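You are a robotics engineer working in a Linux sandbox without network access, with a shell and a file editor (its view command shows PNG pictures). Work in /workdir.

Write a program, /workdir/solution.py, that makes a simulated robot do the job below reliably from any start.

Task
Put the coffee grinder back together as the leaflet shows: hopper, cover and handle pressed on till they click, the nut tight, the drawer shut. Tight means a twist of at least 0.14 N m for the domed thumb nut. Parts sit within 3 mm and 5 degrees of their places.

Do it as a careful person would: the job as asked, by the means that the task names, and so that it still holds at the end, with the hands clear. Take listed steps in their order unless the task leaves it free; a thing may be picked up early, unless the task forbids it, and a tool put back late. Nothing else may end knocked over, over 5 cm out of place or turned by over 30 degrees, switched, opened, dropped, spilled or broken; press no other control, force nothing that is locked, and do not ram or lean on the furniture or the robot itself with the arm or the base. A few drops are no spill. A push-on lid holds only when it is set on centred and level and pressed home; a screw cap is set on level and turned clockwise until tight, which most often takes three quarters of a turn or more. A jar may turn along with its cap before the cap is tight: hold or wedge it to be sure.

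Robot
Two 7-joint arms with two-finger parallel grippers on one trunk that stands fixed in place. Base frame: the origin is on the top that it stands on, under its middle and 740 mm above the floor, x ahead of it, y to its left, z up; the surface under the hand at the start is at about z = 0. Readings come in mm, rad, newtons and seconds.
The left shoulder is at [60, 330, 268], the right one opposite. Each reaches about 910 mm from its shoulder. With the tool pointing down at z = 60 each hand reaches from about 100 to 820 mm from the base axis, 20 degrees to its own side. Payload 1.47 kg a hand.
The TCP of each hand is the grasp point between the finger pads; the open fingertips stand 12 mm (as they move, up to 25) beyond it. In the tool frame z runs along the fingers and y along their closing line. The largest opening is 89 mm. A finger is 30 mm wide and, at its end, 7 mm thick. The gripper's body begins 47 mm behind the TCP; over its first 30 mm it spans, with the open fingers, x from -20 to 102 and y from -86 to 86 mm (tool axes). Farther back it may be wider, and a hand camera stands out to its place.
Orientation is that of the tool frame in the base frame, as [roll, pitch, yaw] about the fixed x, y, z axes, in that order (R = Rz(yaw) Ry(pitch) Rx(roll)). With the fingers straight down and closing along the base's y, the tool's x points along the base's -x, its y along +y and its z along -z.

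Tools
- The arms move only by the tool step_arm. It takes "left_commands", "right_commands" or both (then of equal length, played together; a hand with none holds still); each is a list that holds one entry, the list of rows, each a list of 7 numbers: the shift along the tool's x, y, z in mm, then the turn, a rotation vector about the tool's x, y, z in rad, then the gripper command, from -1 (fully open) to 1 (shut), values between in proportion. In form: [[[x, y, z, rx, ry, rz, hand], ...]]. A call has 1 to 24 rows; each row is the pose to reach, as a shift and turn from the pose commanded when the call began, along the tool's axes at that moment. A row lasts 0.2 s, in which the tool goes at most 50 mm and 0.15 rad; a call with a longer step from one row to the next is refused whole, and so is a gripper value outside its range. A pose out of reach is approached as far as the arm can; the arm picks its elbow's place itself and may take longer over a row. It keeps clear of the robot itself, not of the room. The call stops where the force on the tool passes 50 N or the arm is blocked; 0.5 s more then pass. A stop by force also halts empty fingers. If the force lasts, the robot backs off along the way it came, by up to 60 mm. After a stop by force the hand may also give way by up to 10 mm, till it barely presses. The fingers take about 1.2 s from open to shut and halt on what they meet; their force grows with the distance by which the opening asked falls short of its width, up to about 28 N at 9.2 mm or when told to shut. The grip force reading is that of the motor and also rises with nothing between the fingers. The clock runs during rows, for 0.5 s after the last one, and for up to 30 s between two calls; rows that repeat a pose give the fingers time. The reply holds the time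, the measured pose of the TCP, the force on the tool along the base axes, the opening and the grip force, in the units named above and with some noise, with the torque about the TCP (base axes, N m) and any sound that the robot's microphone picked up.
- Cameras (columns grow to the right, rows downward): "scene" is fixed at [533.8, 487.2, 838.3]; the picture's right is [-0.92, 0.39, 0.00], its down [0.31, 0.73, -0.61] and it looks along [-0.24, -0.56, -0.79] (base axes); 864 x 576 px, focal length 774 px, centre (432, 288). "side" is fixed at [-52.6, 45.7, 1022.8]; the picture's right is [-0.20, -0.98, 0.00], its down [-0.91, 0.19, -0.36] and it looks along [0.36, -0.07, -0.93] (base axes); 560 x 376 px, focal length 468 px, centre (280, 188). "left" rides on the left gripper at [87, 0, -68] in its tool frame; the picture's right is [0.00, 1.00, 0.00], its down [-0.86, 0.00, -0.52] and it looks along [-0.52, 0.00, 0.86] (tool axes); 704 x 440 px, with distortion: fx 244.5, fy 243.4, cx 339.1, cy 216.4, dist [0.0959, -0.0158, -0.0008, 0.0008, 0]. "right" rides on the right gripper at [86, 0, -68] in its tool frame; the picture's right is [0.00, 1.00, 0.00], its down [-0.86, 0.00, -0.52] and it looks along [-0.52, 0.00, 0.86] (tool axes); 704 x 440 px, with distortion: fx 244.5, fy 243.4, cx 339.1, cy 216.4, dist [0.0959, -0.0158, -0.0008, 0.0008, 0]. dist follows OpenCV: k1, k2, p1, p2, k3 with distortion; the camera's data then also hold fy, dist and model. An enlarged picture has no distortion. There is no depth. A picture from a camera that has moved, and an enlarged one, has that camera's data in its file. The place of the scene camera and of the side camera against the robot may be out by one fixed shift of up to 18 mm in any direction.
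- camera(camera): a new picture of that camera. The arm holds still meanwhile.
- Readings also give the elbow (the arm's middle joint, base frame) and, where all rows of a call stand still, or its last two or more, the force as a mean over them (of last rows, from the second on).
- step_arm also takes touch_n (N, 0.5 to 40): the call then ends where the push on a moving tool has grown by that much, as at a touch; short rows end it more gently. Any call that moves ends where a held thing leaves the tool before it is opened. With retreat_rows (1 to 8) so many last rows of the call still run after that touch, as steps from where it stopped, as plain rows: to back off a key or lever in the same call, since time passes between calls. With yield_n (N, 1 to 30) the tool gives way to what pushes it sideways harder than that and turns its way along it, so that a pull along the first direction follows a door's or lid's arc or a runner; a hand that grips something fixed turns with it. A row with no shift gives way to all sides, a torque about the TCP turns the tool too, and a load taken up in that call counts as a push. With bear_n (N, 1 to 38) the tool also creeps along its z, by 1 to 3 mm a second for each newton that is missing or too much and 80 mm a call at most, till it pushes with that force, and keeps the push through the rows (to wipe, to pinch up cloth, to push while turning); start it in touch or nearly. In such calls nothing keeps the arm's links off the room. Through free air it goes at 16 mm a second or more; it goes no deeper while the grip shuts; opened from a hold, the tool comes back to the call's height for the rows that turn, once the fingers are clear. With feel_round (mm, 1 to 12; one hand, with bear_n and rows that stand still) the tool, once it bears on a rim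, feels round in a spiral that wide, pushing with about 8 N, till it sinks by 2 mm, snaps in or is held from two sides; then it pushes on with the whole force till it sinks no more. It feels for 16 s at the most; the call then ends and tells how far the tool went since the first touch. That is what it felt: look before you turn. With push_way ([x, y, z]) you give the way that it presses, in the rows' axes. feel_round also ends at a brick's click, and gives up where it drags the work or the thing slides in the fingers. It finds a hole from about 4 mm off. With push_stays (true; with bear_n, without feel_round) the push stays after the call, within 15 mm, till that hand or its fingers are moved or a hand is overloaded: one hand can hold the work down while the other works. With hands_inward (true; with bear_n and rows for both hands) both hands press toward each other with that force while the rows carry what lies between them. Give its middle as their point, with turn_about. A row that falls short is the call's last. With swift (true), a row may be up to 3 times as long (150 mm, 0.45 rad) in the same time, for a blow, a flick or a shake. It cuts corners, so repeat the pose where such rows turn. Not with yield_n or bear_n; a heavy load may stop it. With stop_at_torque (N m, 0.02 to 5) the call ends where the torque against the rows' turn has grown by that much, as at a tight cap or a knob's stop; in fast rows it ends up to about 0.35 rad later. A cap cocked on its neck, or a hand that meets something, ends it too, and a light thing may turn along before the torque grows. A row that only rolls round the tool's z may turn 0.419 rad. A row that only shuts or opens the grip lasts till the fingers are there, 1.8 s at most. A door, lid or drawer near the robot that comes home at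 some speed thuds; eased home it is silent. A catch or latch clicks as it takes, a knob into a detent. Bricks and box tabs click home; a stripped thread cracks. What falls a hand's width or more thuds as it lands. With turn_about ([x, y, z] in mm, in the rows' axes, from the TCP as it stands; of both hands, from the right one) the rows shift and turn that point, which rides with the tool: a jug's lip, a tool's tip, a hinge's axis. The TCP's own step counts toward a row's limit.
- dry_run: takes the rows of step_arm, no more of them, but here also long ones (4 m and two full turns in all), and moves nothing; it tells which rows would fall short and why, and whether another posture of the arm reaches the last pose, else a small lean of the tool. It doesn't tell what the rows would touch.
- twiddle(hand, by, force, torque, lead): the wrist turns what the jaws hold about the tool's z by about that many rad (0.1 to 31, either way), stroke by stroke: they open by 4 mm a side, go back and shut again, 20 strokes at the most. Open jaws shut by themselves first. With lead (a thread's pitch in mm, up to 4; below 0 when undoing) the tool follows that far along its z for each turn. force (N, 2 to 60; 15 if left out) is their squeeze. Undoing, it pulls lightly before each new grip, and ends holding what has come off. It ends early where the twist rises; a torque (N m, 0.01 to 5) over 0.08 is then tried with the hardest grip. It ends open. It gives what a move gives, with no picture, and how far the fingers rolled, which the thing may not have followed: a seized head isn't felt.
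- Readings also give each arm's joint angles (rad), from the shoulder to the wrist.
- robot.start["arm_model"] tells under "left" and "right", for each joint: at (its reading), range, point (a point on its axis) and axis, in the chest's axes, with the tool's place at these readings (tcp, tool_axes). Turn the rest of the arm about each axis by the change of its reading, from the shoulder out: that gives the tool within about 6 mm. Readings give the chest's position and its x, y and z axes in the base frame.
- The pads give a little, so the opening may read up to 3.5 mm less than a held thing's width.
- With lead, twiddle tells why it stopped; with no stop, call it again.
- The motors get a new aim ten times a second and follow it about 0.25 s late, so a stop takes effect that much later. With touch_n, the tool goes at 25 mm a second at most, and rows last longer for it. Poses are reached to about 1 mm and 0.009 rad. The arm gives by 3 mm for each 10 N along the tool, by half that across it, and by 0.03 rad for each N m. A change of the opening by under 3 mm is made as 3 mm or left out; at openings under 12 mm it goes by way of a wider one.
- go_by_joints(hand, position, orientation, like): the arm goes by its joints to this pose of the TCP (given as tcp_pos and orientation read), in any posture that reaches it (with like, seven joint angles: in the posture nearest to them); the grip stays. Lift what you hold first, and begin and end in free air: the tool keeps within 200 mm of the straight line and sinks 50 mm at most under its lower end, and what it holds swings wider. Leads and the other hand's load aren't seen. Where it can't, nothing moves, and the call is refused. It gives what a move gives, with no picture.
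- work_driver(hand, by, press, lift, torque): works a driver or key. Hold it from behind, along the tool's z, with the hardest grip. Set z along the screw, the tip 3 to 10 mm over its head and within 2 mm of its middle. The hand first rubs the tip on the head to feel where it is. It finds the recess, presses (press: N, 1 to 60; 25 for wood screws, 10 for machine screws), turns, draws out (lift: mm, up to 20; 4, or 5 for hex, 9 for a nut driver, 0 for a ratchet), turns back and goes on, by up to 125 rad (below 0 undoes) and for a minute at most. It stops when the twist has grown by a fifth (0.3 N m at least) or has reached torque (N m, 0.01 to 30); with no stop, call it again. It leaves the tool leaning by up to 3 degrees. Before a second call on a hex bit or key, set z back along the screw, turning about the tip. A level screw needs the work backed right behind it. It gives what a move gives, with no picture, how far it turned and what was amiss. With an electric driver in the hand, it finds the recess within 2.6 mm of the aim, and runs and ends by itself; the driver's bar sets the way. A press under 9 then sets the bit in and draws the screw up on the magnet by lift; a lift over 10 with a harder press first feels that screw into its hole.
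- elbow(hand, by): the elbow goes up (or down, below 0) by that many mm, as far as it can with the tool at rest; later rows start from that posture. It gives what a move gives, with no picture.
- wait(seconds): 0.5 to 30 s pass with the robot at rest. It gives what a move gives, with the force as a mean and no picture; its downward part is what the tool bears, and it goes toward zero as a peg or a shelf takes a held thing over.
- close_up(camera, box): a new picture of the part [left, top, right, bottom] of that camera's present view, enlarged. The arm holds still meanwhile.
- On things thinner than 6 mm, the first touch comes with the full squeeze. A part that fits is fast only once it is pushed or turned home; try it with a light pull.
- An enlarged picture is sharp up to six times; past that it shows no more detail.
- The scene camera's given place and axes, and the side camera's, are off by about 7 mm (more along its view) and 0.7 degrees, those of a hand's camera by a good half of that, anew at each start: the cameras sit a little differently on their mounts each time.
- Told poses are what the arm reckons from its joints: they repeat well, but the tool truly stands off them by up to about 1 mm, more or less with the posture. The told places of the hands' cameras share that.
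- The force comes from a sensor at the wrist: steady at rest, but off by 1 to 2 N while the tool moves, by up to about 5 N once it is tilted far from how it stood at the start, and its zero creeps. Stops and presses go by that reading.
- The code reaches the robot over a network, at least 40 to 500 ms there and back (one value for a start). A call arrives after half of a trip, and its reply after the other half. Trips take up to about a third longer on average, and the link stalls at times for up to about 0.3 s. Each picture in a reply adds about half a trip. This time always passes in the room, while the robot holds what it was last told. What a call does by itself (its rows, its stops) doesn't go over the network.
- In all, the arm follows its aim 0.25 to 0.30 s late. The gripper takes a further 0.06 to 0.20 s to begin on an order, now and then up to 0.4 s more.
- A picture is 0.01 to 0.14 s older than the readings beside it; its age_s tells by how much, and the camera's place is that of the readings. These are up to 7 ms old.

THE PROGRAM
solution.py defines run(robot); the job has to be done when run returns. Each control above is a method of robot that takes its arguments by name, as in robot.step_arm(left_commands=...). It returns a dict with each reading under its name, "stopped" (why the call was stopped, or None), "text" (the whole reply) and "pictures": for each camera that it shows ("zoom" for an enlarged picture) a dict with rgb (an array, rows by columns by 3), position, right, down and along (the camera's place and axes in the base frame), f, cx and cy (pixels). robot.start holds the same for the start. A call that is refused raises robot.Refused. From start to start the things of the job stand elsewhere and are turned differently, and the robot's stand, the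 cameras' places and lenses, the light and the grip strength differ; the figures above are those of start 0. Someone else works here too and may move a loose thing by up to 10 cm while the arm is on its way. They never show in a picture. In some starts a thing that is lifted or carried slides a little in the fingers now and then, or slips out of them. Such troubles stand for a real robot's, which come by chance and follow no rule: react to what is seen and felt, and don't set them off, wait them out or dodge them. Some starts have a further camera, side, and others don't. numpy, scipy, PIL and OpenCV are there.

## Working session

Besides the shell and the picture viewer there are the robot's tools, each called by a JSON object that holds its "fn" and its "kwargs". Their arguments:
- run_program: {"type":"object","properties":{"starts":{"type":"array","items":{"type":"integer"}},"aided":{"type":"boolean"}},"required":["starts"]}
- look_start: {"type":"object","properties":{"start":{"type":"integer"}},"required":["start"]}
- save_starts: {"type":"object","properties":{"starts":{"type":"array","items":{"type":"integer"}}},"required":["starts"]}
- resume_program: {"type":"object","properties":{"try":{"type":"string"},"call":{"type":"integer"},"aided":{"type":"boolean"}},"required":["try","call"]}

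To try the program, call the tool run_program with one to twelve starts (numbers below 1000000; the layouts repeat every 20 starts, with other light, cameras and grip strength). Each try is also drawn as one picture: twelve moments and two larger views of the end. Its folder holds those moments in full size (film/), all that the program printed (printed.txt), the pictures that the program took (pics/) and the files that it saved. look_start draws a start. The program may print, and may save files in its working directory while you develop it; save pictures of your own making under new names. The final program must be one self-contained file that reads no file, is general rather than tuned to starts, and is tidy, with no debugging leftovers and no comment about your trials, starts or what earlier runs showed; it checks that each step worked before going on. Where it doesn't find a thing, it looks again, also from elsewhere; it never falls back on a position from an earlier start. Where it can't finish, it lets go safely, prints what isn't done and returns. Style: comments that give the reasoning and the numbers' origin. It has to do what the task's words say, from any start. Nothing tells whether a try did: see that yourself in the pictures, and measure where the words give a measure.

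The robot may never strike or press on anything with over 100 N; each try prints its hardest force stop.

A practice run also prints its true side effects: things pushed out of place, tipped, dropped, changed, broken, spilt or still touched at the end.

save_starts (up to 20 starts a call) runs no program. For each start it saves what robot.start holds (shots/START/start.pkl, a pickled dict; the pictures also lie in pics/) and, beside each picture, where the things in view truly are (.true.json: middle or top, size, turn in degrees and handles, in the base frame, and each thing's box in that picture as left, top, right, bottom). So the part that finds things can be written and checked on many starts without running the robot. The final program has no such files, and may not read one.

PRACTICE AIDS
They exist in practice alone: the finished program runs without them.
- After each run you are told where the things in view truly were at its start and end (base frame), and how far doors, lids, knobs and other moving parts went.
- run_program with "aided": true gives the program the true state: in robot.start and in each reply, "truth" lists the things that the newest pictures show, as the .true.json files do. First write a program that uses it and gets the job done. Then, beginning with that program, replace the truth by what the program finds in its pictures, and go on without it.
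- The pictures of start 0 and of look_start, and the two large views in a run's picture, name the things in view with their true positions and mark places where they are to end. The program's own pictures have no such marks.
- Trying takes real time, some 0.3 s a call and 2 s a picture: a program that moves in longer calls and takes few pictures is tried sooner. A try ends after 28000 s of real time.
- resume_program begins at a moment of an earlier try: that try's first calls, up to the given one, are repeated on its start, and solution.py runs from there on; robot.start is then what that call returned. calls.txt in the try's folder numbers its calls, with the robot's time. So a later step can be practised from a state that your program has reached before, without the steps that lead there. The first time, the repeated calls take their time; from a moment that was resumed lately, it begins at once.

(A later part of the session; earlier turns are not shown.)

```bash
cd /workdir; cat dev/p6_handling.py
```

```text
# ============================================================================
# Finding, picking up and setting down. The left arm has the room for it; the
# right one is hemmed in by the side wall and only helps out.
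# ============================================================================

YAWS = wrap(np.arange(24) * math.pi / 12)
HOVER = 45.0
# A fit's support is 0.25 to 0.6 for a part seen close up, and under 0.15 for chance edges.
SURE = 0.2
SMALL = 25  # collar, washer, nut and handle fit in a ball of this radius


class Handling:
    def __init__(self, robot):
        self.robot, self.room = robot, Room()
        self.hand, self.helper = Hand(robot, "left", self.room), Hand(robot, "right", self.room)
        self.hand.other, self.helper.other = self.helper, self.hand
        self.things = self.room.things
        self.last_seen = {}
        self.held = None      # the name and grip of what was picked up
        self.first_seen = None  # its pose in the tool frame as it looked before it was lifted
        self.taken_from = None
        self.dropped = None   # the name of a part that slipped out and has not been seen since
        self.missed = []      # tool poses at which a pick went wrong
        self.seated = set()  # the parts that stand in a seat or holder
        self.keep_free = []   # (shape, pose)s of spaces where nothing may be put down

    def pose(self, name):
        return self.things[name][1]

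    def home(self, name):
        return self.pose("housing") @ PARTS[name].home

    def note(self, name, T):
        self.things[name] = PARTS[name].shape, T
        self.last_seen[name] = apply(T, PARTS[name].shape.middle)[:2]

    # ---- Finding

    def survey(self, centres):
        views = [view.without(self.room.fixed()) for centre in centres
                 for view in self.hand.look_round(np.r_[centre, 15], 150, 340, 3, steep=0.76)]
        return Survey(views, np.min(centres, 0) - 150, np.max(centres, 0) + 150)

    def survey_housing(self):
        """What drops on its way to its seat may come to lie on the housing's top."""
        top = apply(self.pose("housing"), 95 * Z)
        views = [view.without(self.room.fixed()) for view in self.hand.look_round(top, 100, 280, 5, steep=0.6)]
        return Survey(views, top[:2] - 60, top[:2] + 60, top[2])

    def cells(self, wide=False):
        """Middles of patches that cover the board and the bench round it, and a ring further out."""
        places = ([(-290, 110), (-290, -130), (-60, -330), (-170, 400), (-20, 370), (150, 290)] if wide else
                  [(20, 220), (-170, 220), (-170, 0), (20, 0), (20, -220), (-170, -220)])
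        return self.room.bench[:2, 3] + places

    def fit_freely(self, name, T, views, reach, finest=3.0):
        part, others = PARTS[name], self.room.others(name)
        x, y, z = T[:3, :3].T
        turns = [0.07 * x, 0.07 * y] + ([] if part.round else [0.05 * z])
        match = fit(part.shape, T, views, freedom_of(2.5 * np.eye(3), turns), reach, others, finest)
        # A pose that is sunk into the ground by more than a fit's error is an unlikely one.
        points = apply(match.pose, part.shape.cloud)
        sunk = np.percentile(self.room.ground(points) - points[:, 2], 99)
        match.evidence /= 1 + (max(sunk - 2, 0) / 5) ** 2
        # The washer and the nut have the same girth, but the washer is black: it shows under a fifth
        # of a picture's usual brightness, the brass nut over half.
        if name in ("washer", "nut") and match.support > 0:
            shades = np.concatenate([view.brightness(points[view.shows(points, others)]) for view in views])
            if (np.mean(shades < 0.33) > 0.5) != (name == "washer"):
                return Match(match.pose)
        return match

    def matches(self, survey, name, thorough):
        """The places that look most like a part, the best first."""
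        shape, others, found = PARTS[name].shape, self.room.others(name), []
        stances = list(survey.stances(self.room, PARTS[name], thorough))
        for _, T in survey.candidates(shape, stances, self.room.others(name, "fixtures"), 5):
            middle = apply(T, shape.middle)
            views = [view for view in survey.views if view.shows(middle + [5 * Z], others).all()]
            views.sort(key=lambda view: -view.pixels_per_mm(middle))
            if len(views) > 1:
                match = self.fit_freely(name, T, views[:4], 9, 4.5)
                match.evidence /= len(views[:4])
                # No part lies within another one, or in the ground.
                points = apply(match.pose, shape.cloud[::5])
                depths = np.min([other.distance(apply(inv(P), points)) for other, P in others]
                                + [points[:, 2] - self.room.ground(points) + 5], 0)
                inner = [norm(apply(P, other.middle)[:2] - middle[:2]) < 0.5 * other.radius
                         for other, P in self.room.others(name, "fixtures")]
                if np.mean(depths < -3) < 0.15 and (survey.top or not any(inner)):
                    found.append(match)
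        return sorted(found, key=lambda match: -match.evidence)

    def take_stock(self):
        """Finds the loose parts roughly, so that the arm can keep clear of them."""
        survey, names = self.survey(self.cells()), [name for name in PARTS if name not in self.seated | {"spindle"}]
        for name in names:
            self.things.pop(name, None)
        for name in names:
            found = self.matches(survey, name, False)
            if not found or found[0].support < SURE:
                found += self.matches(survey, name, True)
            best = max(found + [Match(None)], key=lambda match: match.evidence)
            if best.support > 0.6 * SURE:
                self.note(name, best.pose)

    def look_closely(self, name, T, least=SURE):
        """Measures a part that should be about at this pose. Tells whether it is there."""
        part, shape = PARTS[name], PARTS[name].shape
        middle = apply(T, shape.middle)
        self.things[name] = shape, T
        views = self.hand.look_round(middle, shape.radius + 22, 165 + shape.radius, 3, 0.5, self.room.others(name))
        del self.things[name]
        # A part in a seat is partly hidden, and is hardly to be mistaken there. It may also hang cocked.
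        if name in self.seated:
            best = self.fit_freely(name, T, views, 9)
            for way in circle(8) if best.support < SURE and shape.radius < SMALL else ():
                cocked = about(T[:3, 3] - 5 * Z, 0.6 * way) @ T
                cocked = self.fit_freely(name, self.fit_freely(name, cocked, views, 9).pose, views, 5)
                if cocked.support > max(best.support, 1.5 * SURE):
                    best = cocked
            if best.support > 0.6 * SURE:
                self.note(name, best.pose)
                return True
            self.seated.discard(name)
        bare = [view.without(self.room.fixed()) for view in views]
        best = self.fit_freely(name, T, bare, 9)
        if middle[2] < 70 and (best.support < 1.5 * SURE or not part.round):
            for other in self.matches(Survey(bare, middle[:2] - 36, middle[:2] + 36), name, True)[:2]:
                best = max(best, self.fit_freely(name, other.pose, bare, 3), key=lambda match: match.evidence)
        if best.support < least:
            return False
        self.note(name, self.levelled(name, self.fit_freely(name, best.pose, views, 3), views))
        return True

    def levelled(self, name, match, views):
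        """A part that stands nearly level on the ground or on a rest (6 or 8 mm high) does so exactly."""
        part, T = PARTS[name], match.pose
        level = about(apply(T, part.shape.middle), swing(T[:3, 2], Z)) @ T
        gaps = self.room.ground(apply(T, part.shape.middle)) + np.array([0, 6, 8]) - level[2, 3]
        gap = gaps[np.abs(gaps).argmin()]
        if tilt_of(T) * part.shape.radius < 2 and abs(gap) < 2:
            freedom = freedom_of([X, Y], [] if part.round else [0.01 * Z])
            level = fit(part.shape, shift(gap * Z) @ level, views, freedom, 3, self.room.others(name))
            if level.support > 0.75 * match.support:
                return level.pose
        return T

    def locate(self, name):
        """Looks where the part should be, then round there, then all over the bench. It may be in its
        place and only show faintly. So the arm keeps clear of that place meanwhile, and where the bench
        shows nothing better, a weaker match will do there."""
        expected = self.things.get(name)
        if expected and self.look_closely(name, expected[1]):
            return
        self.room.unseen = [expected] if expected else []
        try:
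            if not (name in self.last_seen and self.search(name, self.survey([self.last_seen[name]]))
                    or self.search(name, self.survey(self.cells()))
                    or self.search(name, self.survey_housing())
                    or expected and self.look_closely(name, expected[1], 0.7 * SURE)
                    or self.search(name, self.survey(self.cells(wide=True)))):
                raise Trouble(f"the {name} can't be found")
        finally:
            self.room.unseen = []
            if expected:
                self.things.setdefault(name, expected)

    def search(self, name, survey):
        return any(match.support > 0.6 * SURE and self.look_closely(name, match.pose)
                   for match in self.matches(survey, name, True)[:2])

    # ---- Picking up

    def grips(self, name, T):
        """The grips that the hand can take on a part at this pose, from above, the best first.
        In a tight corner only a lean or a turn in between the usual ones may do."""
        for yaw in (0, -0.09, 0.09) if PARTS[name].round else (0,):
            for more in (0, 0.1, 0.05, -0.05):
                found = self.grips_leaning(name, T @ turn(yaw * Z), more)
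                for grip in found:
                    grip.pose = turn(yaw * Z) @ grip.pose
                if found:
                    return found
        return []

    def grips_leaning(self, name, T, more):
        hand, shape = self.hand, PARTS[name].shape
        obstacles, itself = hand.obstacles(name), Obstacles(self.room, [(shape, T)])
        nearby = apply(inv(T), np.vstack([obstacles.cloud, apply(self.room.bench, self.room.BOARD_EDGE)]))
        nearby = nearby[norm(nearby - shape.middle) < shape.radius + 40]
        down, found = -T[2, :3], []
        for pinch in PARTS[name].pinches:
            height = apply(T, pinch.point)[2] - self.room.ground(apply(T, pinch.point))
            for lean in np.add(pinch.leans, more):
                if pinch.axes(lean)[:3, 2] @ down < 0.5:
                    continue
                grip = Grip(pinch, lean, down, height, shape.cloud, nearby)
                tool = T @ grip.pose
                if grip.cost > 20 or self.room.to_ground(hand_points(tool, grip.width)) < 0.3:
                    continue
                strain = hand.strain(tool, grip.gap, obstacles)
                if strain == math.inf:
                    grip.gap = min(grip.width + 8, WIDEST)
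                    strain = hand.strain(tool, grip.gap, obstacles) + 1
                if (strain < math.inf and itself.to_things(tool, fingers(grip.width)[2:] + PALM) > 0.5
                        and all(itself.to_things(shift(h * Z) @ tool, fingers(grip.gap)) > 0.5 for h in (0, 8, 18))
                        and all(hand.strain(shift(h * Z) @ tool, grip.gap, obstacles) < math.inf
                                for h in (20, HOVER))):
                    grip.cost += strain + 3 * sum(norm(tool[:3, 3] - other[:3, 3]) < 15
                                                  and norm(rotvec(inv(other) @ tool)) < 0.35 for other in self.missed)
                    found.append(grip)
        return sorted(found, key=lambda grip: grip.cost)

    def go_over(self, tool, gap, height=HOVER):
        """The fingers are set first, unless they have no room to open where they are."""
        hand = self.hand
        if gap < hand.gap or hand.obstacles().to_hand(hand.T, gap) > 8:
            hand.set_gap(gap)
        hand.travel(shift(height * Z) @ tool)
        if hand.asked_gap != gap:
            hand.set_gap(gap)

    def pick(self, name, grip):
        hand, (shape, T) = self.hand, self.things[name]
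        self.go_over(T @ grip.pose, grip.gap)
        # Someone may have moved it while the arm was on its way.
        view = hand.look(apply(T, shape.middle), shape.radius + 8)
        freedom = freedom_of([1.5 * X, 1.5 * Y], [] if PARTS[name].round else [0.02 * Z])
        seen = fit(shape, T, [view], freedom, 5, self.room.others(name))
        if seen.support < 0.5 * SURE or norm(apply(seen.pose, shape.middle) - apply(T, shape.middle)) > 3.5:
            raise Trouble(f"the {name} is no longer where it was")
        tool = between(T, seen.pose, 0.4) @ grip.pose
        hand.settle(shift(HOVER * Z) @ tool)
        self.missed.append(tool)
        if hand.line(tool, 5, touch=6):
            raise Trouble(f"the fingers met something beside the {name}")
        hand.settle(tool)
        hand.set_gap(0)
        if not grip.width - 4.5 < hand.gap < grip.width + 3.5:
            raise Trouble(f"the fingers missed the {name}")
        self.missed.pop()
        del self.things[name]
        self.seated.discard(name)
        self.held, self.taken_from, hand.load = (name, grip), T, (shape, inv(grip.pose))
        seen = self.seen_in_hand(inv(grip.pose))
        self.first_seen = seen.pose if seen.support > 0.75 * SURE else inv(grip.pose)
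        self.rise()

    def seen_in_hand(self, held):
        """The match of the held part, in the tool frame. One view can't tell how far off the part is,
        so it is taken to move along its height rather than across the pads. Nor does it show the tilt
        of a small part, which hangs in balance between the pads anyway."""
        hand, shape = self.hand, self.hand.load[0]
        T = hand.T @ held
        middle, up, closing = apply(T, shape.middle), T[:3, 2], hand.T[:3, 1]
        lever, sideways = middle - apply(hand.T, 15 * Z), np.cross(closing, up)
        turns = [(0.06 if shape.radius > SMALL else 0.003) * closing, 0.015 * sideways]
        turns = np.array([np.r_[np.cross(w, lever), w, np.zeros(6)] for w in turns]).T
        freedom = np.hstack([freedom_of([2.5 * up, 0.8 * closing, 0.1 * sideways]), turns])
        match = fit(shape, T, [hand.look(middle, shape.radius + 6)], freedom, 7, self.room.others())
        match.pose = inv(hand.T) @ match.pose
        return match

    def check_load(self):
        """Compares the part in the hand with how it looked there before it was lifted, so that the
        camera's own error drops out. A slip is a slide downward and a turn between the pads. The first
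        look may have been a poor one, so a turn counts only as far as it also shows against the grip."""
        hand, (shape, _), (name, grip) = self.hand, self.hand.load, self.held
        seen = self.seen_in_hand(self.first_seen)
        if hand.gap < grip.width - 5 or (seen.support < 0.25 * SURE and grip.width < 6):
            hand.load = None
            raise Trouble(f"the {name} is no longer in the fingers")
        held, change = inv(grip.pose), seen.pose @ inv(self.first_seen)
        pads, up = 15 * Z, hand.T[2, :3]
        slide = up @ (apply(change, pads) - pads)
        angle = np.median([0, rotvec(change)[1], rotvec(seen.pose @ grip.pose)[1]])
        slip = shift(up * min(slide, 0)) @ about(pads, angle * Y)
        points = apply(held, shape.cloud)
        if seen.support > 0.75 * SURE and slide < 2 and norm(apply(slip, points) - points).max() > 1.5:
            hand.load = shape, slip @ held

    def rise(self):
        """Straight up, till the hand and its load are clear of what they were close to, but not
        into anything that overhangs the hand."""
        hand, obstacles, top = self.hand, self.hand.obstacles(), self.hand.T
        least = min(obstacles.to_hand(shift(HOVER * Z) @ hand.T, hand.gap) - 1.5, 4)
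        for height in (20, *np.arange(HOVER, 142, 12)):
            T = shift(height * Z) @ hand.T
            q = hand.chain.solve(T, hand.q)
            if q is None or height > HOVER and obstacles.to_hand(T, hand.gap) < least:
                break
            top = T
            if height >= HOVER and hand.clearance(obstacles, q)[0] > 12:
                break
        hand.line(top, 12)

    def fetch(self, name, goal_for):
        """Picks a part up with a grip for which goal_for gives a goal, and returns that. Where there
        is none, the part is first set down in a handier place and stance."""
        for _ in range(4):
            for grip in self.grips(name, self.pose(name)):
                goal = None if grip.makeshift else goal_for(grip)
                if goal is not None:
                    self.pick(name, grip)
                    return goal
            self.move_aside(name, goal_for)
        raise Trouble(f"there is no good grip on the {name}")

    # ---- Setting down

    def free_places(self, name, taken):
        """Level places with room round them. The arm has most freedom on the board's left half."""
        radius = PARTS[name].shape.radius
        places = np.array([(x, y, 0.0) for x in range(-260, 90, 20) for y in range(-200, 300, 20)])
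        from_best = norm(places - (-110, 120, 0))
        places = apply(self.room.bench, places)
        places[:, 2] = self.room.ground(places)
        level = np.ptp(self.room.ground(places[:, None] + circle(12) * (0.8 * radius + 8)), axis=1) == 0
        room = np.minimum(taken.tree.query(places + 10 * Z)[0] - radius, 45)
        kept = []
        for place in places[level][np.argsort((0.06 * from_best - room)[level])]:
            if len(kept) < 12 and all(norm(place - other) > 45 for other in kept):
                kept.append(place)
        return kept

    def free_goals(self, name, grips):
        """Grips and poses to go with them: in free places, in the part's handiest stances first."""
        part, obstacles = PARTS[name], self.hand.obstacles(name)
        taken = Obstacles(self.room, self.room.others(name) + (self.keep_free if name != "drawer" else []))
        for rest, place in itertools.product(part.rests, self.free_places(name, taken)):
            stances = [(grip, part.stance(rest, grip)) for grip in grips]
            stances = [(grip, stance) for grip, stance in stances if stance is not None][:6]
            found = []
            for yaw in YAWS[::2]:
                for grip, stance in stances:
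                    goal = shift(place) @ turn(yaw * Z) @ stance
                    if taken.to_load(apply(goal, part.shape.cloud[::3])) < 10:
                        break
                    # A part that has to be left lying shows its top to the arm, for the next grip.
                    cost = 3 * (1 - goal[:3, 2] @ (-0.6, 0.8, 0))
                    if not part.round and rest is part.rests[0]:
                        cost = 0.5 * abs(wrap(yaw - yaw_of(part.home)))
                    cost += grip.cost + self.strain_along(goal @ grip.pose, grip, (0, HOVER), obstacles)
                    if cost < math.inf:
                        found.append((cost, grip, goal))
                        break
            for _, grip, goal in sorted(found, key=lambda f: f[0])[:2 if part.round else 6]:
                yield grip, goal

    def free_goal(self, name, grips, goal_for=None):
        """The first of these from which the part can be taken to its seat, or else be stood up."""
        part, best = PARTS[name], None
        for grip, goal in itertools.islice(self.free_goals(name, grips), 18):
            then = self.grips(name, goal) if goal_for else []
            if (not goal_for or any(not other.makeshift and goal_for(other) is not None for other in then)
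                    or tilt_of(goal) > 0.5 and any(part.stance(part.rests[0], other) is not None for other in then)):
                return grip, goal
            best = best or (grip, goal)
        if not best:
            raise NoRoom(f"there is no way to move the {name} to a free place")
        return best

    def strain_along(self, tool, grip, heights, obstacles):
        """The cost of setting a part down from these heights and letting go of it."""
        cost = 0
        for height in heights:
            cost += self.hand.strain(shift(height * Z) @ tool, min(grip.width + 12, WIDEST), obstacles, 0.3)
            if cost == math.inf:
                break
        return cost

    def move_aside(self, name, goal_for=None):
        grip, goal = self.free_goal(name, self.grips(name, self.pose(name)), goal_for)
        self.pick(name, grip)
        self.put_down(goal)
        self.locate(name)

    def put_down(self, goal):
        hand = self.hand
        hand.travel(shift(HOVER * Z) @ goal @ inv(hand.load[1]))
        self.check_load()
        tool = goal @ inv(hand.load[1])
        hand.line(shift(20 * Z) @ tool, 12)
        if not hand.line(shift(5 * Z) @ tool, 4, touch=4):
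            hand.line(shift(-5 * Z) @ tool, 1, touch=3)
        self.release()

    def release(self, seated=False):
        hand, (name, grip) = self.hand, self.held
        if seated:
            self.seated.add(name)
        self.note(name, hand.T @ hand.load[1])
        self.held = hand.load = None
        hand.set_gap(grip.width + 12)
        self.rise()

    def feed(self, start, end, zero, play, seat, touch=2.5):
        """Moves the held part gently from one pose to the other, and on till it rests, which it has
        to do within seat mm of the end. Where it catches earlier it gives way to a sideways push,
        or else tries places round about, play mm apart. zero is the force that it read in free air."""
        hand = self.hand
        way = end[:3, 3] - start[:3, 3]
        length, way = norm(way), way / norm(way)
        # The pads centre the part along their closing line, so it is more likely off across that.
        across = np.cross(hand.T[:3, 1], way)
        across /= norm(across)
        pattern = [play * (a * across + b * np.cross(way, across)) for a, b in (
            (1, 0), (-1, 0), (0, 1), (0, -1), (2, 0), (-2, 0), (1, 1), (-1, -1), (1, -1), (-1, 1), (3, 0), (-3, 0),
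            (0, 2), (0, -2))]

        def tool(depth, offset):
            return shift(offset + depth * way) @ start @ inv(hand.load[1])

        hand.settle(tool(0, 0))
        offset, ledge, deepest = np.zeros(3), -math.inf, -math.inf
        for _ in range(30):
            hand.line(tool(length + 3, offset), 0.9, touch=touch)
            depth = ((hand.T @ hand.load[1])[:3, 3] - start[:3, 3]) @ way
            if depth > length - seat:
                return
            push = hand.resting_force() - zero
            # The force reading is off by 1 to 2 N while the hand moves, so a stop may be a false one.
            if norm(push) < 1 and depth > deepest + 0.7:
                deepest = depth
                continue
            hand.line(shift(-2.5 * way) @ hand.T)
            sideways = push - (push @ way) * way
            if norm(sideways) > max(1.5, -0.7 * push @ way):
                offset = offset + 0.6 * play * sideways / norm(sideways)
            else:
                if depth > ledge + 2.5:
                    ledge, tries = depth, [offset + step for step in pattern]
                if not tries:
                    break
                offset = tries.pop(0)
            hand.settle(tool(depth - 2, offset), 3)
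        hand.line(tool(-8, offset), 8)
        raise Trouble(f"the {self.held[0]} does not go in")

    def recover(self):
        """Leaves the hand empty and in free air, and what it held on the bench."""
        hand = self.hand
        if self.held and hand.load:
            self.rise()
            self.put_down(self.free_goal(self.held[0], [self.held[1]])[1])
            return
        if self.held:
            # What slipped out may have dropped back to where it stood, or on into its seat.
            (name, grip), self.held = self.held, None
            lost_at = (hand.T @ inv(grip.pose))[:2, 3]
            self.note(name, min(self.taken_from, self.home(name), key=lambda T: norm(T[:2, 3] - lost_at)))
            self.last_seen[name], self.dropped = lost_at, name
        if hand.asked_gap == 0:
            hand.set_gap(hand.gap + 14)
        self.rise()
```

```bash
cd /workdir; cat dev/p4_motion.py
```

```text
# ============================================================================
# The arm, the room that it moves in, and its motions
# ============================================================================

DOWN = np.diag([-1.0, 1.0, -1.0, 1.0])  # fingers straight down, closing along y
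BOARD_TOP = 10.0
LINK_RADIUS = 68
# The right hand may begin beyond the bench's side wall. These joint angles lead it back under the rail,
# up behind its shoulder and forward over it. They were worked out from the room's model below, for the
# most room (30 mm or more) wherever the robot stands: the passage is too narrow to find by chance.
ROUND_THE_WALL = np.array([(-2.09, -0.48, -0.51, 2.42, 0.73, 1.60, 0.91),
                           (-2.22, -0.44, -0.68, 1.75, -0.39, 2.60, 0.14),
                           (-1.36, -0.60, -0.49, 0.79, -0.96, 2.77, 2.12),
                           (-0.82, -0.86, 0.11, 1.54, 0.46, 2.76, 1.55)])


class Trouble(Exception):
    """A step did not go as planned."""


class Knock(Trouble):
    """The arm met something where it expected free air."""


class NoRoom(Trouble):
    """The arm can't get to where it should."""


def easiest(options, cost):
    least, best = min([(math.inf, None)] + [(cost(option), option) for option in options], key=lambda pair: pair[0])
    if least == math.inf:
        raise NoRoom("there is no room for the hand")
    return best


class Chain:
    """One arm's kinematics, from the arm model in the start's readings."""

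    def __init__(self, start, side):
        model = start["arm_model"][side]
        chest = shift(start["chest position"])
        chest[:3, :3] = np.array(start["chest axes"]).T
        self.at, self.range = np.array(model["at"]), np.array(model["range"])
        self.points = apply(chest, model["point"])
        self.axes = np.array(model["axis"]) @ chest[:3, :3].T
        self.axes /= norm(self.axes)[:, None]
        tool = shift(model["tcp"])
        tool[:3, :3] = Rotation.from_matrix(np.array(model["tool_axes"]).T).as_matrix()
        self.tool = chest @ tool
        self.mirror = 1 if side == "right" else -1

    def forward(self, q):
        """The tool's pose, and a point on and the direction of each joint's axis."""
        R, p = np.eye(3), np.zeros(3)
        points, axes = np.empty((7, 3)), np.empty((7, 3))
        for i, angle in enumerate(q - self.at):
            points[i], axes[i] = R @ self.points[i] + p, R @ self.axes[i]
            R = R @ cv2.Rodrigues(self.axes[i] * angle)[0]
            p = points[i] - R @ self.points[i]
        T = shift(p)
        T[:3, :3] = R
        return T @ self.tool, points, axes

    def solve(self, T, seed=None):
        """Joint angles with the elbow up, as the arm itself holds it, or None. Poses near a
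        stretched arm, a straight wrist or the end of the last joint's range count as out of reach."""
        reach = T[:3, 3] - 247 * T[:3, 2] - self.points[1]
        if norm(reach) > 730:
            return None
        if seed is None:
            seed = np.array([self.mirror * math.atan2(reach[1], reach[0]), 0.3, 0.15, 1.6, 0, 1.3, 0])
            seed[6] = self.mirror * yaw_of(inv(self.forward(seed)[0]) @ T)
        q = np.array(seed, float)
        for _ in range(30):
            now, points, axes = self.forward(q)
            error = np.r_[T[:3, 3] - now[:3, 3], 200 * rotvec(T @ inv(now)), 100 * (0.15 - q[2])]
            if norm(error) < 0.5:
                q[6] = wrap(q[6])
                ok = 0.6 < q[3] < 3.08 and 0.2 < q[5] < 2.75 and abs(q[6]) < 2.85 and abs(q[4]) < 2.7
                return q if ok else None
            J = np.vstack([np.cross(axes, now[:3, 3] - points).T, 200 * axes.T, 100 * np.eye(7)[2]])
            step = np.linalg.solve(J.T @ J + 30 * np.eye(7), J.T @ error)
            q += step * min(1, 0.5 / np.abs(step).max())
        return None

    def droop(self, q):
        """How much higher the elbow could be held with the tool in the same pose."""
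        shoulder, elbow, wrist = self.forward(q)[1][1::2]
        line = (wrist - shoulder) / norm(wrist - shoulder)
        out = np.cross(line, np.cross(elbow - shoulder, line))
        return norm(out) * norm(line[:2]) - out[2]

    def links(self, q):
        """Centres of balls of LINK_RADIUS that hold the upper arm (the first three), the elbow, the
        forearm and the wrist (the last three). The forearm bulges outward at both its ends."""
        T, points, axes = self.forward(q)
        elbow, wrist, bend = points[3], points[4], points[6] - 97 * T[:3, 2]
        outward, middle = -self.mirror * axes[3], wrist - self.mirror * 200 * axes[4]
        return np.vstack([points[1] + np.outer((0.35, 0.6, 0.85), points[2] - points[1]),
                          elbow - 25 * outward, elbow + 60 * outward, spaced(elbow + 60 * outward, middle, 55),
                          spaced(middle, wrist - self.mirror * 35 * axes[5], 45), wrist, bend, (bend + points[6]) / 2])


def joint_line(a, b, step):
    """Joint angles from a to b, so close that no joint moves the hand by more than step mm."""
    n = math.ceil(max(np.abs(b - a) * [700, 700, 400, 500, 250, 250, 110]) / step + 1e-6)
    return [a + (b - a) * (i + 1) / n for i in range(n)]


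@functools.lru_cache(None)
def hand_cloud(gap):
    return np.vstack([box.surface(22) for box in PALM + fingers(gap)])


def hand_points(tool, gap):
    return apply(tool, hand_cloud(round(gap, 1)))


class Room:
    """What is known to be where. The furniture is given from the housing, which is wedged on
    its work board; all sizes are measured in the pictures and rounded outward."""

    BOARD = Box((-205, 95), (-235, 235), (-10, 0))
    BOARD_LINES = Shape([BOARD] + BATTENS, step=6)
    BOARD_EDGE = np.vstack([spaced(a, b, 2) for a, b in BOARD.lines() if a[2] == b[2] == 0])
    FURNITURE = [Box((-262, 400), (-425, -380), (-800, 960)),  # the bench's side wall
                 Box((285, 400), (-425, 650), (-10, 960)),     # its back wall
                 Box((-355, 400), (-425, 650), (945, 1050)),   # its roof
                 Box((-45, 200), (330, 560), (-10, 115)),      # laundry on its left end
                 Box((-675, 0), (-440, -410), (690, 1500)),    # a rail behind the side wall
                 Box((-1500, -850), (-1500, 650), (0, 1500)),  # the rest of the yard is left alone
                 Box((-1500, 400), (-1500, -820), (0, 1500))]
    TOWEL = Box((-350, -70), (-450, -410), (420, 715))         # it hangs from that rail
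    LEAFLET_FOOT, LEAFLET_SLOPE = 108.0, 0.70                  # x of its foot, and dx/dz
    # The robot's own camera post and feet, in the base frame.
    POST = [Box((-150, 100), (-45, 45), (0, 130)), Box((-150, 55), (-35, 35), (0, 900))]
    FEET = [Box((-10, 130), (260, 400), (0, 330)), Box((-10, 130), (-400, -260), (0, 330))]

    def __init__(self):
        self.bench = None  # the housing's place, without its slight turn
        self.things = {}   # name: (shape, pose)
        self.unseen = []   # the (shape, pose) of a part that is being searched for, as last known
        self.clicks = 0    # push fits that were heard to snap in, less those heard to pop out

    def listen(self, reply):
        heard = str(reply.get("heard"))
        self.clicks += heard.count("snap") + heard.count("click") - heard.count("pop")

    def ground(self, P):
        """The height of the board or of the bench's top under each point."""
        q = P[..., :2] - self.bench[:2, 3]
        on = np.all((q > self.BOARD.lo[:2]) & (q < self.BOARD.hi[:2]), -1)
        return self.bench[2, 3] - np.where(on, 0, BOARD_TOP)

    def to_furniture(self, P, clear_of_feet=slice(None)):
        distances = [box.distance(P) for box in self.POST] + [box.distance(P[clear_of_feet]) for box in self.FEET]
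        if self.bench is None:
            # Till the bench's place is known, the hand keeps to the space in front of the robot.
            distances += [620 - P[:, 0], 330 + P[:, 1]]
        else:
            q = apply(inv(self.bench), P)
            distances += [box.distance(q) for box in self.FURNITURE]
            leaflet = self.LEAFLET_FOOT + self.LEAFLET_SLOPE * (q[:, 2] + BOARD_TOP) - q[:, 0]
            distances.append(np.max([leaflet / math.hypot(1, self.LEAFLET_SLOPE), q[:, 1] - 190, -385 - q[:, 1]], 0))
        return min(d.min() for d in distances)

    def to_ground(self, P):
        if self.bench is None:
            return P[:, 2].min() - 150
        q = apply(inv(self.bench), P)
        return min(self.BOARD.distance(q).min(), q[:, 2].min() + BOARD_TOP)

    def to_towel(self, P):
        return math.inf if self.bench is None else self.TOWEL.distance(apply(inv(self.bench), P)).min()

    def fixed(self):
        """The (shape, pose)s whose long straight edges might be taken for a loose part's."""
        return [self.things["housing"], (self.BOARD_LINES, self.bench)]

    def others(self, *names):
        return [thing for name, thing in self.things.items() if name not in names]


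class Obstacles:
    """The room with some things and the other arm in it, ready for many questions of distance."""

    def __init__(self, room, things, other_hand=None):
        self.room = room
        far = np.array([[0, 0, -1e4]])
        clouds = [far] + [apply(T, shape.cloud) for shape, T in things]
        self.other_arm = self.other_hand = far
        if other_hand:
            self.other_arm = other_hand.chain.links(other_hand.q)
            self.other_hand = hand_points(other_hand.T, other_hand.gap)
            clouds.append(apply(other_hand.T, np.vstack([b.surface(8) for b in PALM + fingers(other_hand.gap)])))
        self.cloud = np.vstack(clouds)
        self.tree = cKDTree(self.cloud)

    def to_solids(self, P):
        """The distance of some points from the furniture and from the other arm."""
        return min(self.room.to_furniture(P), norm(P[:, None] - self.other_arm).min() - LINK_RADIUS)

    def to_things(self, tool, boxes):
        """The distance (up to 30) from boxes in the tool frame to the things."""
        P = apply(inv(tool), self.cloud)
        P = P[np.all((P > (-94, -120, -215)) & (P < (134, 120, 55)), 1)]
        least = 30
        for box in boxes:
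            near = P[np.all((P > box.lo - least) & (P < box.hi + least), 1)]
            if len(near):
                least = min(least, box.distance(near).min())
        return least

    def to_hand(self, tool, gap):
        return min(self.to_things(tool, fingers(gap) + PALM), self.to_solids(hand_points(tool, gap)))

    def to_load(self, P):
        return min(self.tree.query(P, distance_upper_bound=50)[0].min(), self.to_solids(P[::4]), 50)

    def to_links(self, centres):
        """The robot itself refuses to bring an arm within some 55 mm of the other hand."""
        return min(self.tree.query(centres, distance_upper_bound=120)[0].min(),
                   self.room.to_furniture(centres, slice(3, None)),
                   norm(centres[:, None] - self.other_hand).min() - 60,
                   norm(centres[:, None] - self.other_arm).min() - LINK_RADIUS) - LINK_RADIUS


class Hand:
    """One hand. Rows are reckoned from the measured pose, so that errors don't add up."""

    def __init__(self, robot, side, room):
        self.robot, self.side, self.room = robot, side, room
        self.chain = Chain(robot.start, side)
        self.other = None
        self.rng = np.random.default_rng(0)
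        self.asked_gap = WIDEST
        self.load = None  # the shape that it holds, and its pose in the tool frame
        self.read(robot.start)
        self.mount = Mount(inv(self.T) @ frame_of(robot.start["pictures"][side]))

    def obstacles(self, *skip):
        return Obstacles(self.room, self.room.others(*skip) + self.room.unseen, self.other)

    # ---- Motions along given lines

    def read(self, reply):
        self.T = shift(reply[self.side + "_tcp_pos"])
        self.T[:3, :3] = Rotation.from_euler("xyz", reply[self.side + "_orientation"]).as_matrix()
        self.q = np.array(reply[self.side + "_joint angles"])
        self.gap = reply[self.side + "_finger_gap"]
        self.force = np.array(reply[self.side + "_ft_force"])
        self.room.listen(reply)
        return reply

    def stopped(self, reply):
        """Takes in a reply, and tells why the move was stopped. A part that is lost is trouble."""
        why = self.read(reply)["stopped"]
        if why and "left the tool" in why and self.load:
            self.load = None
            raise Trouble("it slipped out of the fingers")
        return why

    def play(self, poses, touch=None, give_way=None):
        """Runs through the poses. With touch (N), tells whether such a push ended the move."""
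        options = {key: n for key, n in (("touch_n", touch), ("yield_n", give_way)) if n}
        grip = float(np.clip(1 - 2 * self.asked_gap / WIDEST, -1, 1))
        base = self.T
        for i in range(0, len(poses), 24):
            steps = [inv(base) @ T for T in poses[i:i + 24]]
            rows = [[*map(float, T[:3, 3]), *map(float, rotvec(T)), grip] for T in steps]
            why = self.stopped(self.robot.step_arm(**{self.side + "_commands": [rows]}, **options))
            base = base @ steps[-1]
            if why and "left the tool" in why:
                return self.line(poses[-1], 10, touch=touch)
            if why and not touch:
                raise (Knock if "force" in why else Trouble)(why)
            if why:
                return True
        return False

    def line(self, T, step=30.0, rest=1, touch=None):
        n = math.ceil(max(norm(T[:3, 3] - self.T[:3, 3]) / step, norm(rotvec(inv(self.T) @ T)) / 0.12, 1))
        return self.play([between(self.T, T, (i + 1) / n) for i in range(n)] + [T] * rest, touch)

    def settle(self, T, step=10.0):
        """The arm stops up to 1 mm off its aim; small further moves take that out."""
        for _ in range(4):
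            if norm(self.T[:3, 3] - T[:3, 3]) < 0.25 and norm(rotvec(inv(self.T) @ T)) < 0.004:
                break
            self.line(T, step)

    def set_gap(self, gap, give_way=None):
        self.asked_gap = float(np.clip(gap, 0, WIDEST))
        self.play([self.T] * (8 if give_way else 1), give_way=give_way)
        self.play([self.T] * 2)

    def resting_force(self):
        self.stopped(self.robot.wait(seconds=0.5))
        return self.force

    # ---- Motions through free air

    def clearance(self, obstacles, q):
        """How far the arm and its load are from things and furniture, from the ground and from the towel.
        That counts apart: an arm that starts out against it still has to keep off what is hard."""
        T, links = self.chain.forward(q)[0], self.chain.links(q)
        near = min(obstacles.to_hand(T, self.gap), obstacles.to_links(links))
        points = hand_points(T, self.gap)
        low = self.room.to_ground(points)
        soft = min(self.room.to_towel(points), self.room.to_towel(links) - LINK_RADIUS)
        if self.load:
            points = apply(T @ self.load[1], self.load[0].cloud[::3])
            near, low = min(near, obstacles.to_load(points)), min(low, self.room.to_ground(points))
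        return np.array([near, low, soft])

    def strain(self, tool, gap, obstacles, least=1.5):
        """A cost for a twisted wrist, a stretched elbow and lack of room at a pose; infinite if it
        can't be taken."""
        q = self.chain.solve(tool)
        if q is None or self.room.to_ground(hand_points(tool, gap)) < 0.3:
            return math.inf
        room = min(obstacles.to_hand(tool, gap), obstacles.to_links(self.chain.links(q)))
        cost = 0.15 * abs(q[6]) + abs(q[4]) + 2 * max(1.1 - q[3], 0)
        return cost + 6 / (room + 1) if room > least else math.inf

    @staticmethod
    def needed(q, margin, ends):
        """Near the ends of a way, the arm needs only as much room as the ends have."""
        return np.min([margin] + [room - 1.5 + 30 * np.abs(q - end).max() for end, room in ends], 0)

    def route(self, goal, obstacles):
        """Joint angles along a way to the goal that keeps clear of everything: straight in joint
        space if that will do, else over higher places at its ends or nearer the shoulder."""
        start = self.chain.solve(self.T, self.q)
        if start is None or np.abs(start - self.q).max() > 0.7:
            return None

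        def above(q):
            T = self.chain.forward(q)[0]
            inward = (self.chain.points[1] - T[:3, 3]) * [1, 1, 0]
            yield q
            for up, back in ((50, 0), (110, 0), (60, 60), (180, 0), (130, 70), (250, 0),
                             (220, 110), (120, 170), (230, 230)):
                via = self.chain.solve(shift(up * Z + back * inward / norm(inward)) @ T, q)
                if via is not None and abs(via[6] - q[6]) < 2:
                    yield via

        known = {}

        def clear(a, b, margin):
            key = a.tobytes(), b.tobytes(), margin
            if key not in known:
                steps = joint_line(a, b, 16)
                known[key] = all(np.all(self.clearance(obstacles, q) >= self.needed(q, margin, ends))
                                 for q in steps[2::4] + steps[::4] + steps[1::2])
            return known[key]

        ends = [(q, self.clearance(obstacles, q)) for q in (start, goal)]
        ways = [(start, a, b, goal) for a, b in itertools.product(above(start), above(goal))]
        ways.sort(key=lambda way: sum(len(joint_line(a, b, 5)) for a, b in zip(way, way[1:])))
        # Loose parts may be moved unseen, so ways that pass above all of them come first.
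        for margin in ((22, 65, 20), (10, 30, 10)):
            for way in ways:
                legs = [(a, b) for a, b in zip(way, way[1:]) if a is not b]
                if all(clear(a, b, margin) for a, b in legs):
                    return [q for a, b in legs for q in joint_line(a, b, 450)]
        return None

    def random_route(self, goal, obstacles):
        """A way found by growing random trees from both ends till they meet, then cut short.
        The wrist and the hand also keep clear of their own upper arm. The robot lifts an elbow that
        droops by much more than 45 mm, whatever is asked, so the way does without such postures."""
        rng, weight = self.rng, np.array([5, 5, 3, 4, 2, 2, 0.7])

        def room(q):
            T, links = self.chain.forward(q)[0], self.chain.links(q)
            wrist = np.vstack([links[-3:], apply(T, [-30 * Z, -110 * Z])])
            return np.r_[self.clearance(obstacles, q), links[:, 2].min() - LINK_RADIUS,
                         norm(wrist[:, None] - links[:4]).min() - 2 * LINK_RADIUS, -self.chain.droop(q) / 3]

        def advance(a, b):
            for q in joint_line(a, b, 22):
                if np.any(room(q) < self.needed(q, (20, 65, 20, 80, 20, -15), ends)):
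                    return a, False
                a = q
            return b, True

        def grow(tree, aim, most):
            nearest = int(norm((np.array([q for q, _ in tree]) - aim) * weight).argmin())
            a = tree[nearest][0]
            q, there = advance(a, a + (aim - a) * min(1, most / (norm((aim - a) * weight) + 1e-9)))
            if q is not a:
                tree.append((q, nearest))
            return there

        def branch(tree):
            i = len(tree) - 1
            while i is not None:
                q, i = tree[i]
                yield q

        ends = [(q, room(q)) for q in (self.q, goal)]
        if advance(self.q, goal)[1]:
            return joint_line(self.q, goal, 200)
        trees = [[(q, None)] for q, _ in ends]
        low, high = self.chain.range.T + [[0.12], [-0.12]]
        for attempt in range(6000):
            one, other = trees[::1 if attempt % 2 else -1]
            # Aims lie near the straight way, or near the tree itself, which lets it creep out of a corner.
            near = self.q + rng.random() * (goal - self.q) if rng.random() < 0.5 else one[rng.integers(len(one))][0]
            aim = near + 0.8 * rng.standard_normal(7)
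            grow(one, np.clip(aim, low, high), 3)
            if grow(other, one[-1][0], math.inf):
                way = list(branch(trees[0]))[::-1] + list(branch(trees[1]))[1:]
                for _ in range(60):
                    i, j = sorted(rng.integers(len(way), size=2))
                    if j > i + 1 and advance(way[i], way[j])[1]:
                        del way[i + 1:j]
                return [q for a, b in zip(way, way[1:]) for q in joint_line(a, b, 200)]
        return None

    def by_joints(self, q):
        T = self.chain.forward(q)[0]
        angles = Rotation.from_matrix(T[:3, :3]).as_euler("xyz")
        return self.stopped(self.robot.go_by_joints(
            hand=self.side, position=T[:3, 3].tolist(), orientation=angles.tolist(), like=q.tolist()))

    def swing_to(self, q):
        """One leg by the joints. Where the robot refuses that, rows follow the same way.
        A blocked arm goes back the way it came, so that it doesn't stay leaning on anything."""
        came_from = self.q
        try:
            why = self.by_joints(q)
        except self.robot.Refused:
            poses = [self.T]
            for via in joint_line(self.q, q, 25):
                pose = self.chain.forward(via)[0]
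                n = math.ceil(max(norm(pose[:3, 3] - poses[-1][:3, 3]) / 45,
                                  norm(rotvec(inv(pose) @ poses[-1])) / 0.14, 1))
                poses += [between(poses[-1], pose, (i + 1) / n) for i in range(n)]
            self.play(poses[1:] + [poses[-1]])
            return
        if why and "blocked" in why:
            self.by_joints(came_from)
        if why:
            raise (Knock if "force" in why or "blocked" in why else Trouble)(why)

    def go_to(self, goal):
        """Takes a posture. Where the elbow strays from the plan, the rest of the way is planned anew."""
        obstacles = self.obstacles()
        if goal is None or self.clearance(obstacles, goal).min() < 0:
            raise NoRoom("there is no room for the hand")
        for _ in range(8):
            way = self.route(goal, obstacles) or self.random_route(goal, obstacles)
            if not way:
                break
            for q in way:
                self.swing_to(q)
                if q is way[-1]:
                    return
                if norm(self.chain.links(q) - self.chain.links(self.q)).max() > 30:
                    break
        raise NoRoom("there is no free way for the arm")

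    def travel(self, T):
        """Goes to a pose through free air."""
        self.go_to(self.chain.solve(T))
        if 2 < norm(self.T[:3, 3] - T[:3, 3]) < 40 and self.line(T, 5, touch=8):
            raise Knock("the hand met something on its way")
        if norm(self.T[:3, 3] - T[:3, 3]) > 6:
            raise NoRoom("the arm fell short")

    def park(self):
        """The hand waits high up, pointing forward and down, with its camera on top."""
        beyond_wall = self.T[1, 3] < self.room.bench[1, 3] - 400
        if self.side == "right" and (beyond_wall or self.T[0, 3] < 0):
            for q in ROUND_THE_WALL[0 if beyond_wall else norm(ROUND_THE_WALL - self.q).argmin():]:
                self.go_to(q)
        wrist = shift(280, -280 * self.chain.mirror, 800)
        self.travel(wrist @ turn(-1.1 * Y) @ turn(math.pi * Z) @ DOWN @ shift(0, 0, 247))

    # ---- The hand's camera

    def look(self, point, half):
        """An enlarged picture of what lies within half mm of a point."""
        lens = self.robot.start["pictures"][self.side]
        p = apply(inv(self.T @ self.mount.true), point)
        p[2] = max(p[2], 30)
        size = np.array(lens["rgb"].shape[1::-1])
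        # Past six times an enlarged picture gains no detail.
        box = size / 2 * np.clip(half * lens["f"] * norm(p) / p[2] ** 2 / (size[1] / 2), 1 / 6, 1)
        centre = np.clip(p[:2] / p[2] * lens["f"] + (lens["cx"], lens["cy"]), box, size - box)
        reply = self.robot.close_up(camera=self.side, box=[int(v) for v in (*centre - box, *centre + box)])
        self.room.listen(reply)
        return View(reply["pictures"]["zoom"], self.mount, self.gap, point)

    def look_round(self, point, half, distance, count, steep=0.0, hidden_by=()):
        """Pictures of a point from several sides, with the point above the fingers in each. They
        are taken from at least this steeply above (sine), and past the things that could hide it."""
        options, obstacles = [], self.obstacles()
        targets = point + np.vstack([np.zeros(3), 0.25 * half * circle(6)])
        for yaw, (lean, off), far in itertools.product(
                np.arange(12) * math.pi / 6, ((0.5, 0.08), (0.25, 0.08), (0, 0.08), (0, 0.35), (-0.25, 0.08),
                                              (-0.25, 0.35), (-0.5, 0.35)), (1, 1.4)):
            T = turn(yaw * Z) @ DOWN @ turn(lean * Y)
            camera = T @ self.mount.true
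            back = camera[:3, :3] @ (math.sin(off) * Y - math.cos(off) * Z)
            eye = point + far * distance * back
            T[:3, 3] = eye - camera[:3, 3]
            q = self.chain.solve(T) if back[2] > steep else None
            if q is not None:
                hidden = np.any([np.zeros(len(targets))] + [shape.hides(apply(inv(P), targets), apply(inv(P), eye))
                                                            for shape, P in hidden_by], 0)
                options.append((10 * hidden.mean() + 6 * (far - 1), T, q, back))
        views, ways = [], []

        def cost(option):
            own, _, q, back = option
            alike = max([0] + [back @ way - 0.65 for way in ways])
            return own + 20 * alike + 0.5 * norm((q - self.q) * [2, 2, 0, 2, 1, 1, 0.6])

        while options and len(views) < count:
            options.sort(key=cost)
            _, T, q, back = options.pop(0)
            if np.all(self.clearance(obstacles, q) > (16, 50, 16)):
                try:
                    self.travel(T)
                except NoRoom:
                    continue
                views.append(self.look(point, half))
                ways.append(back)
        return views
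```

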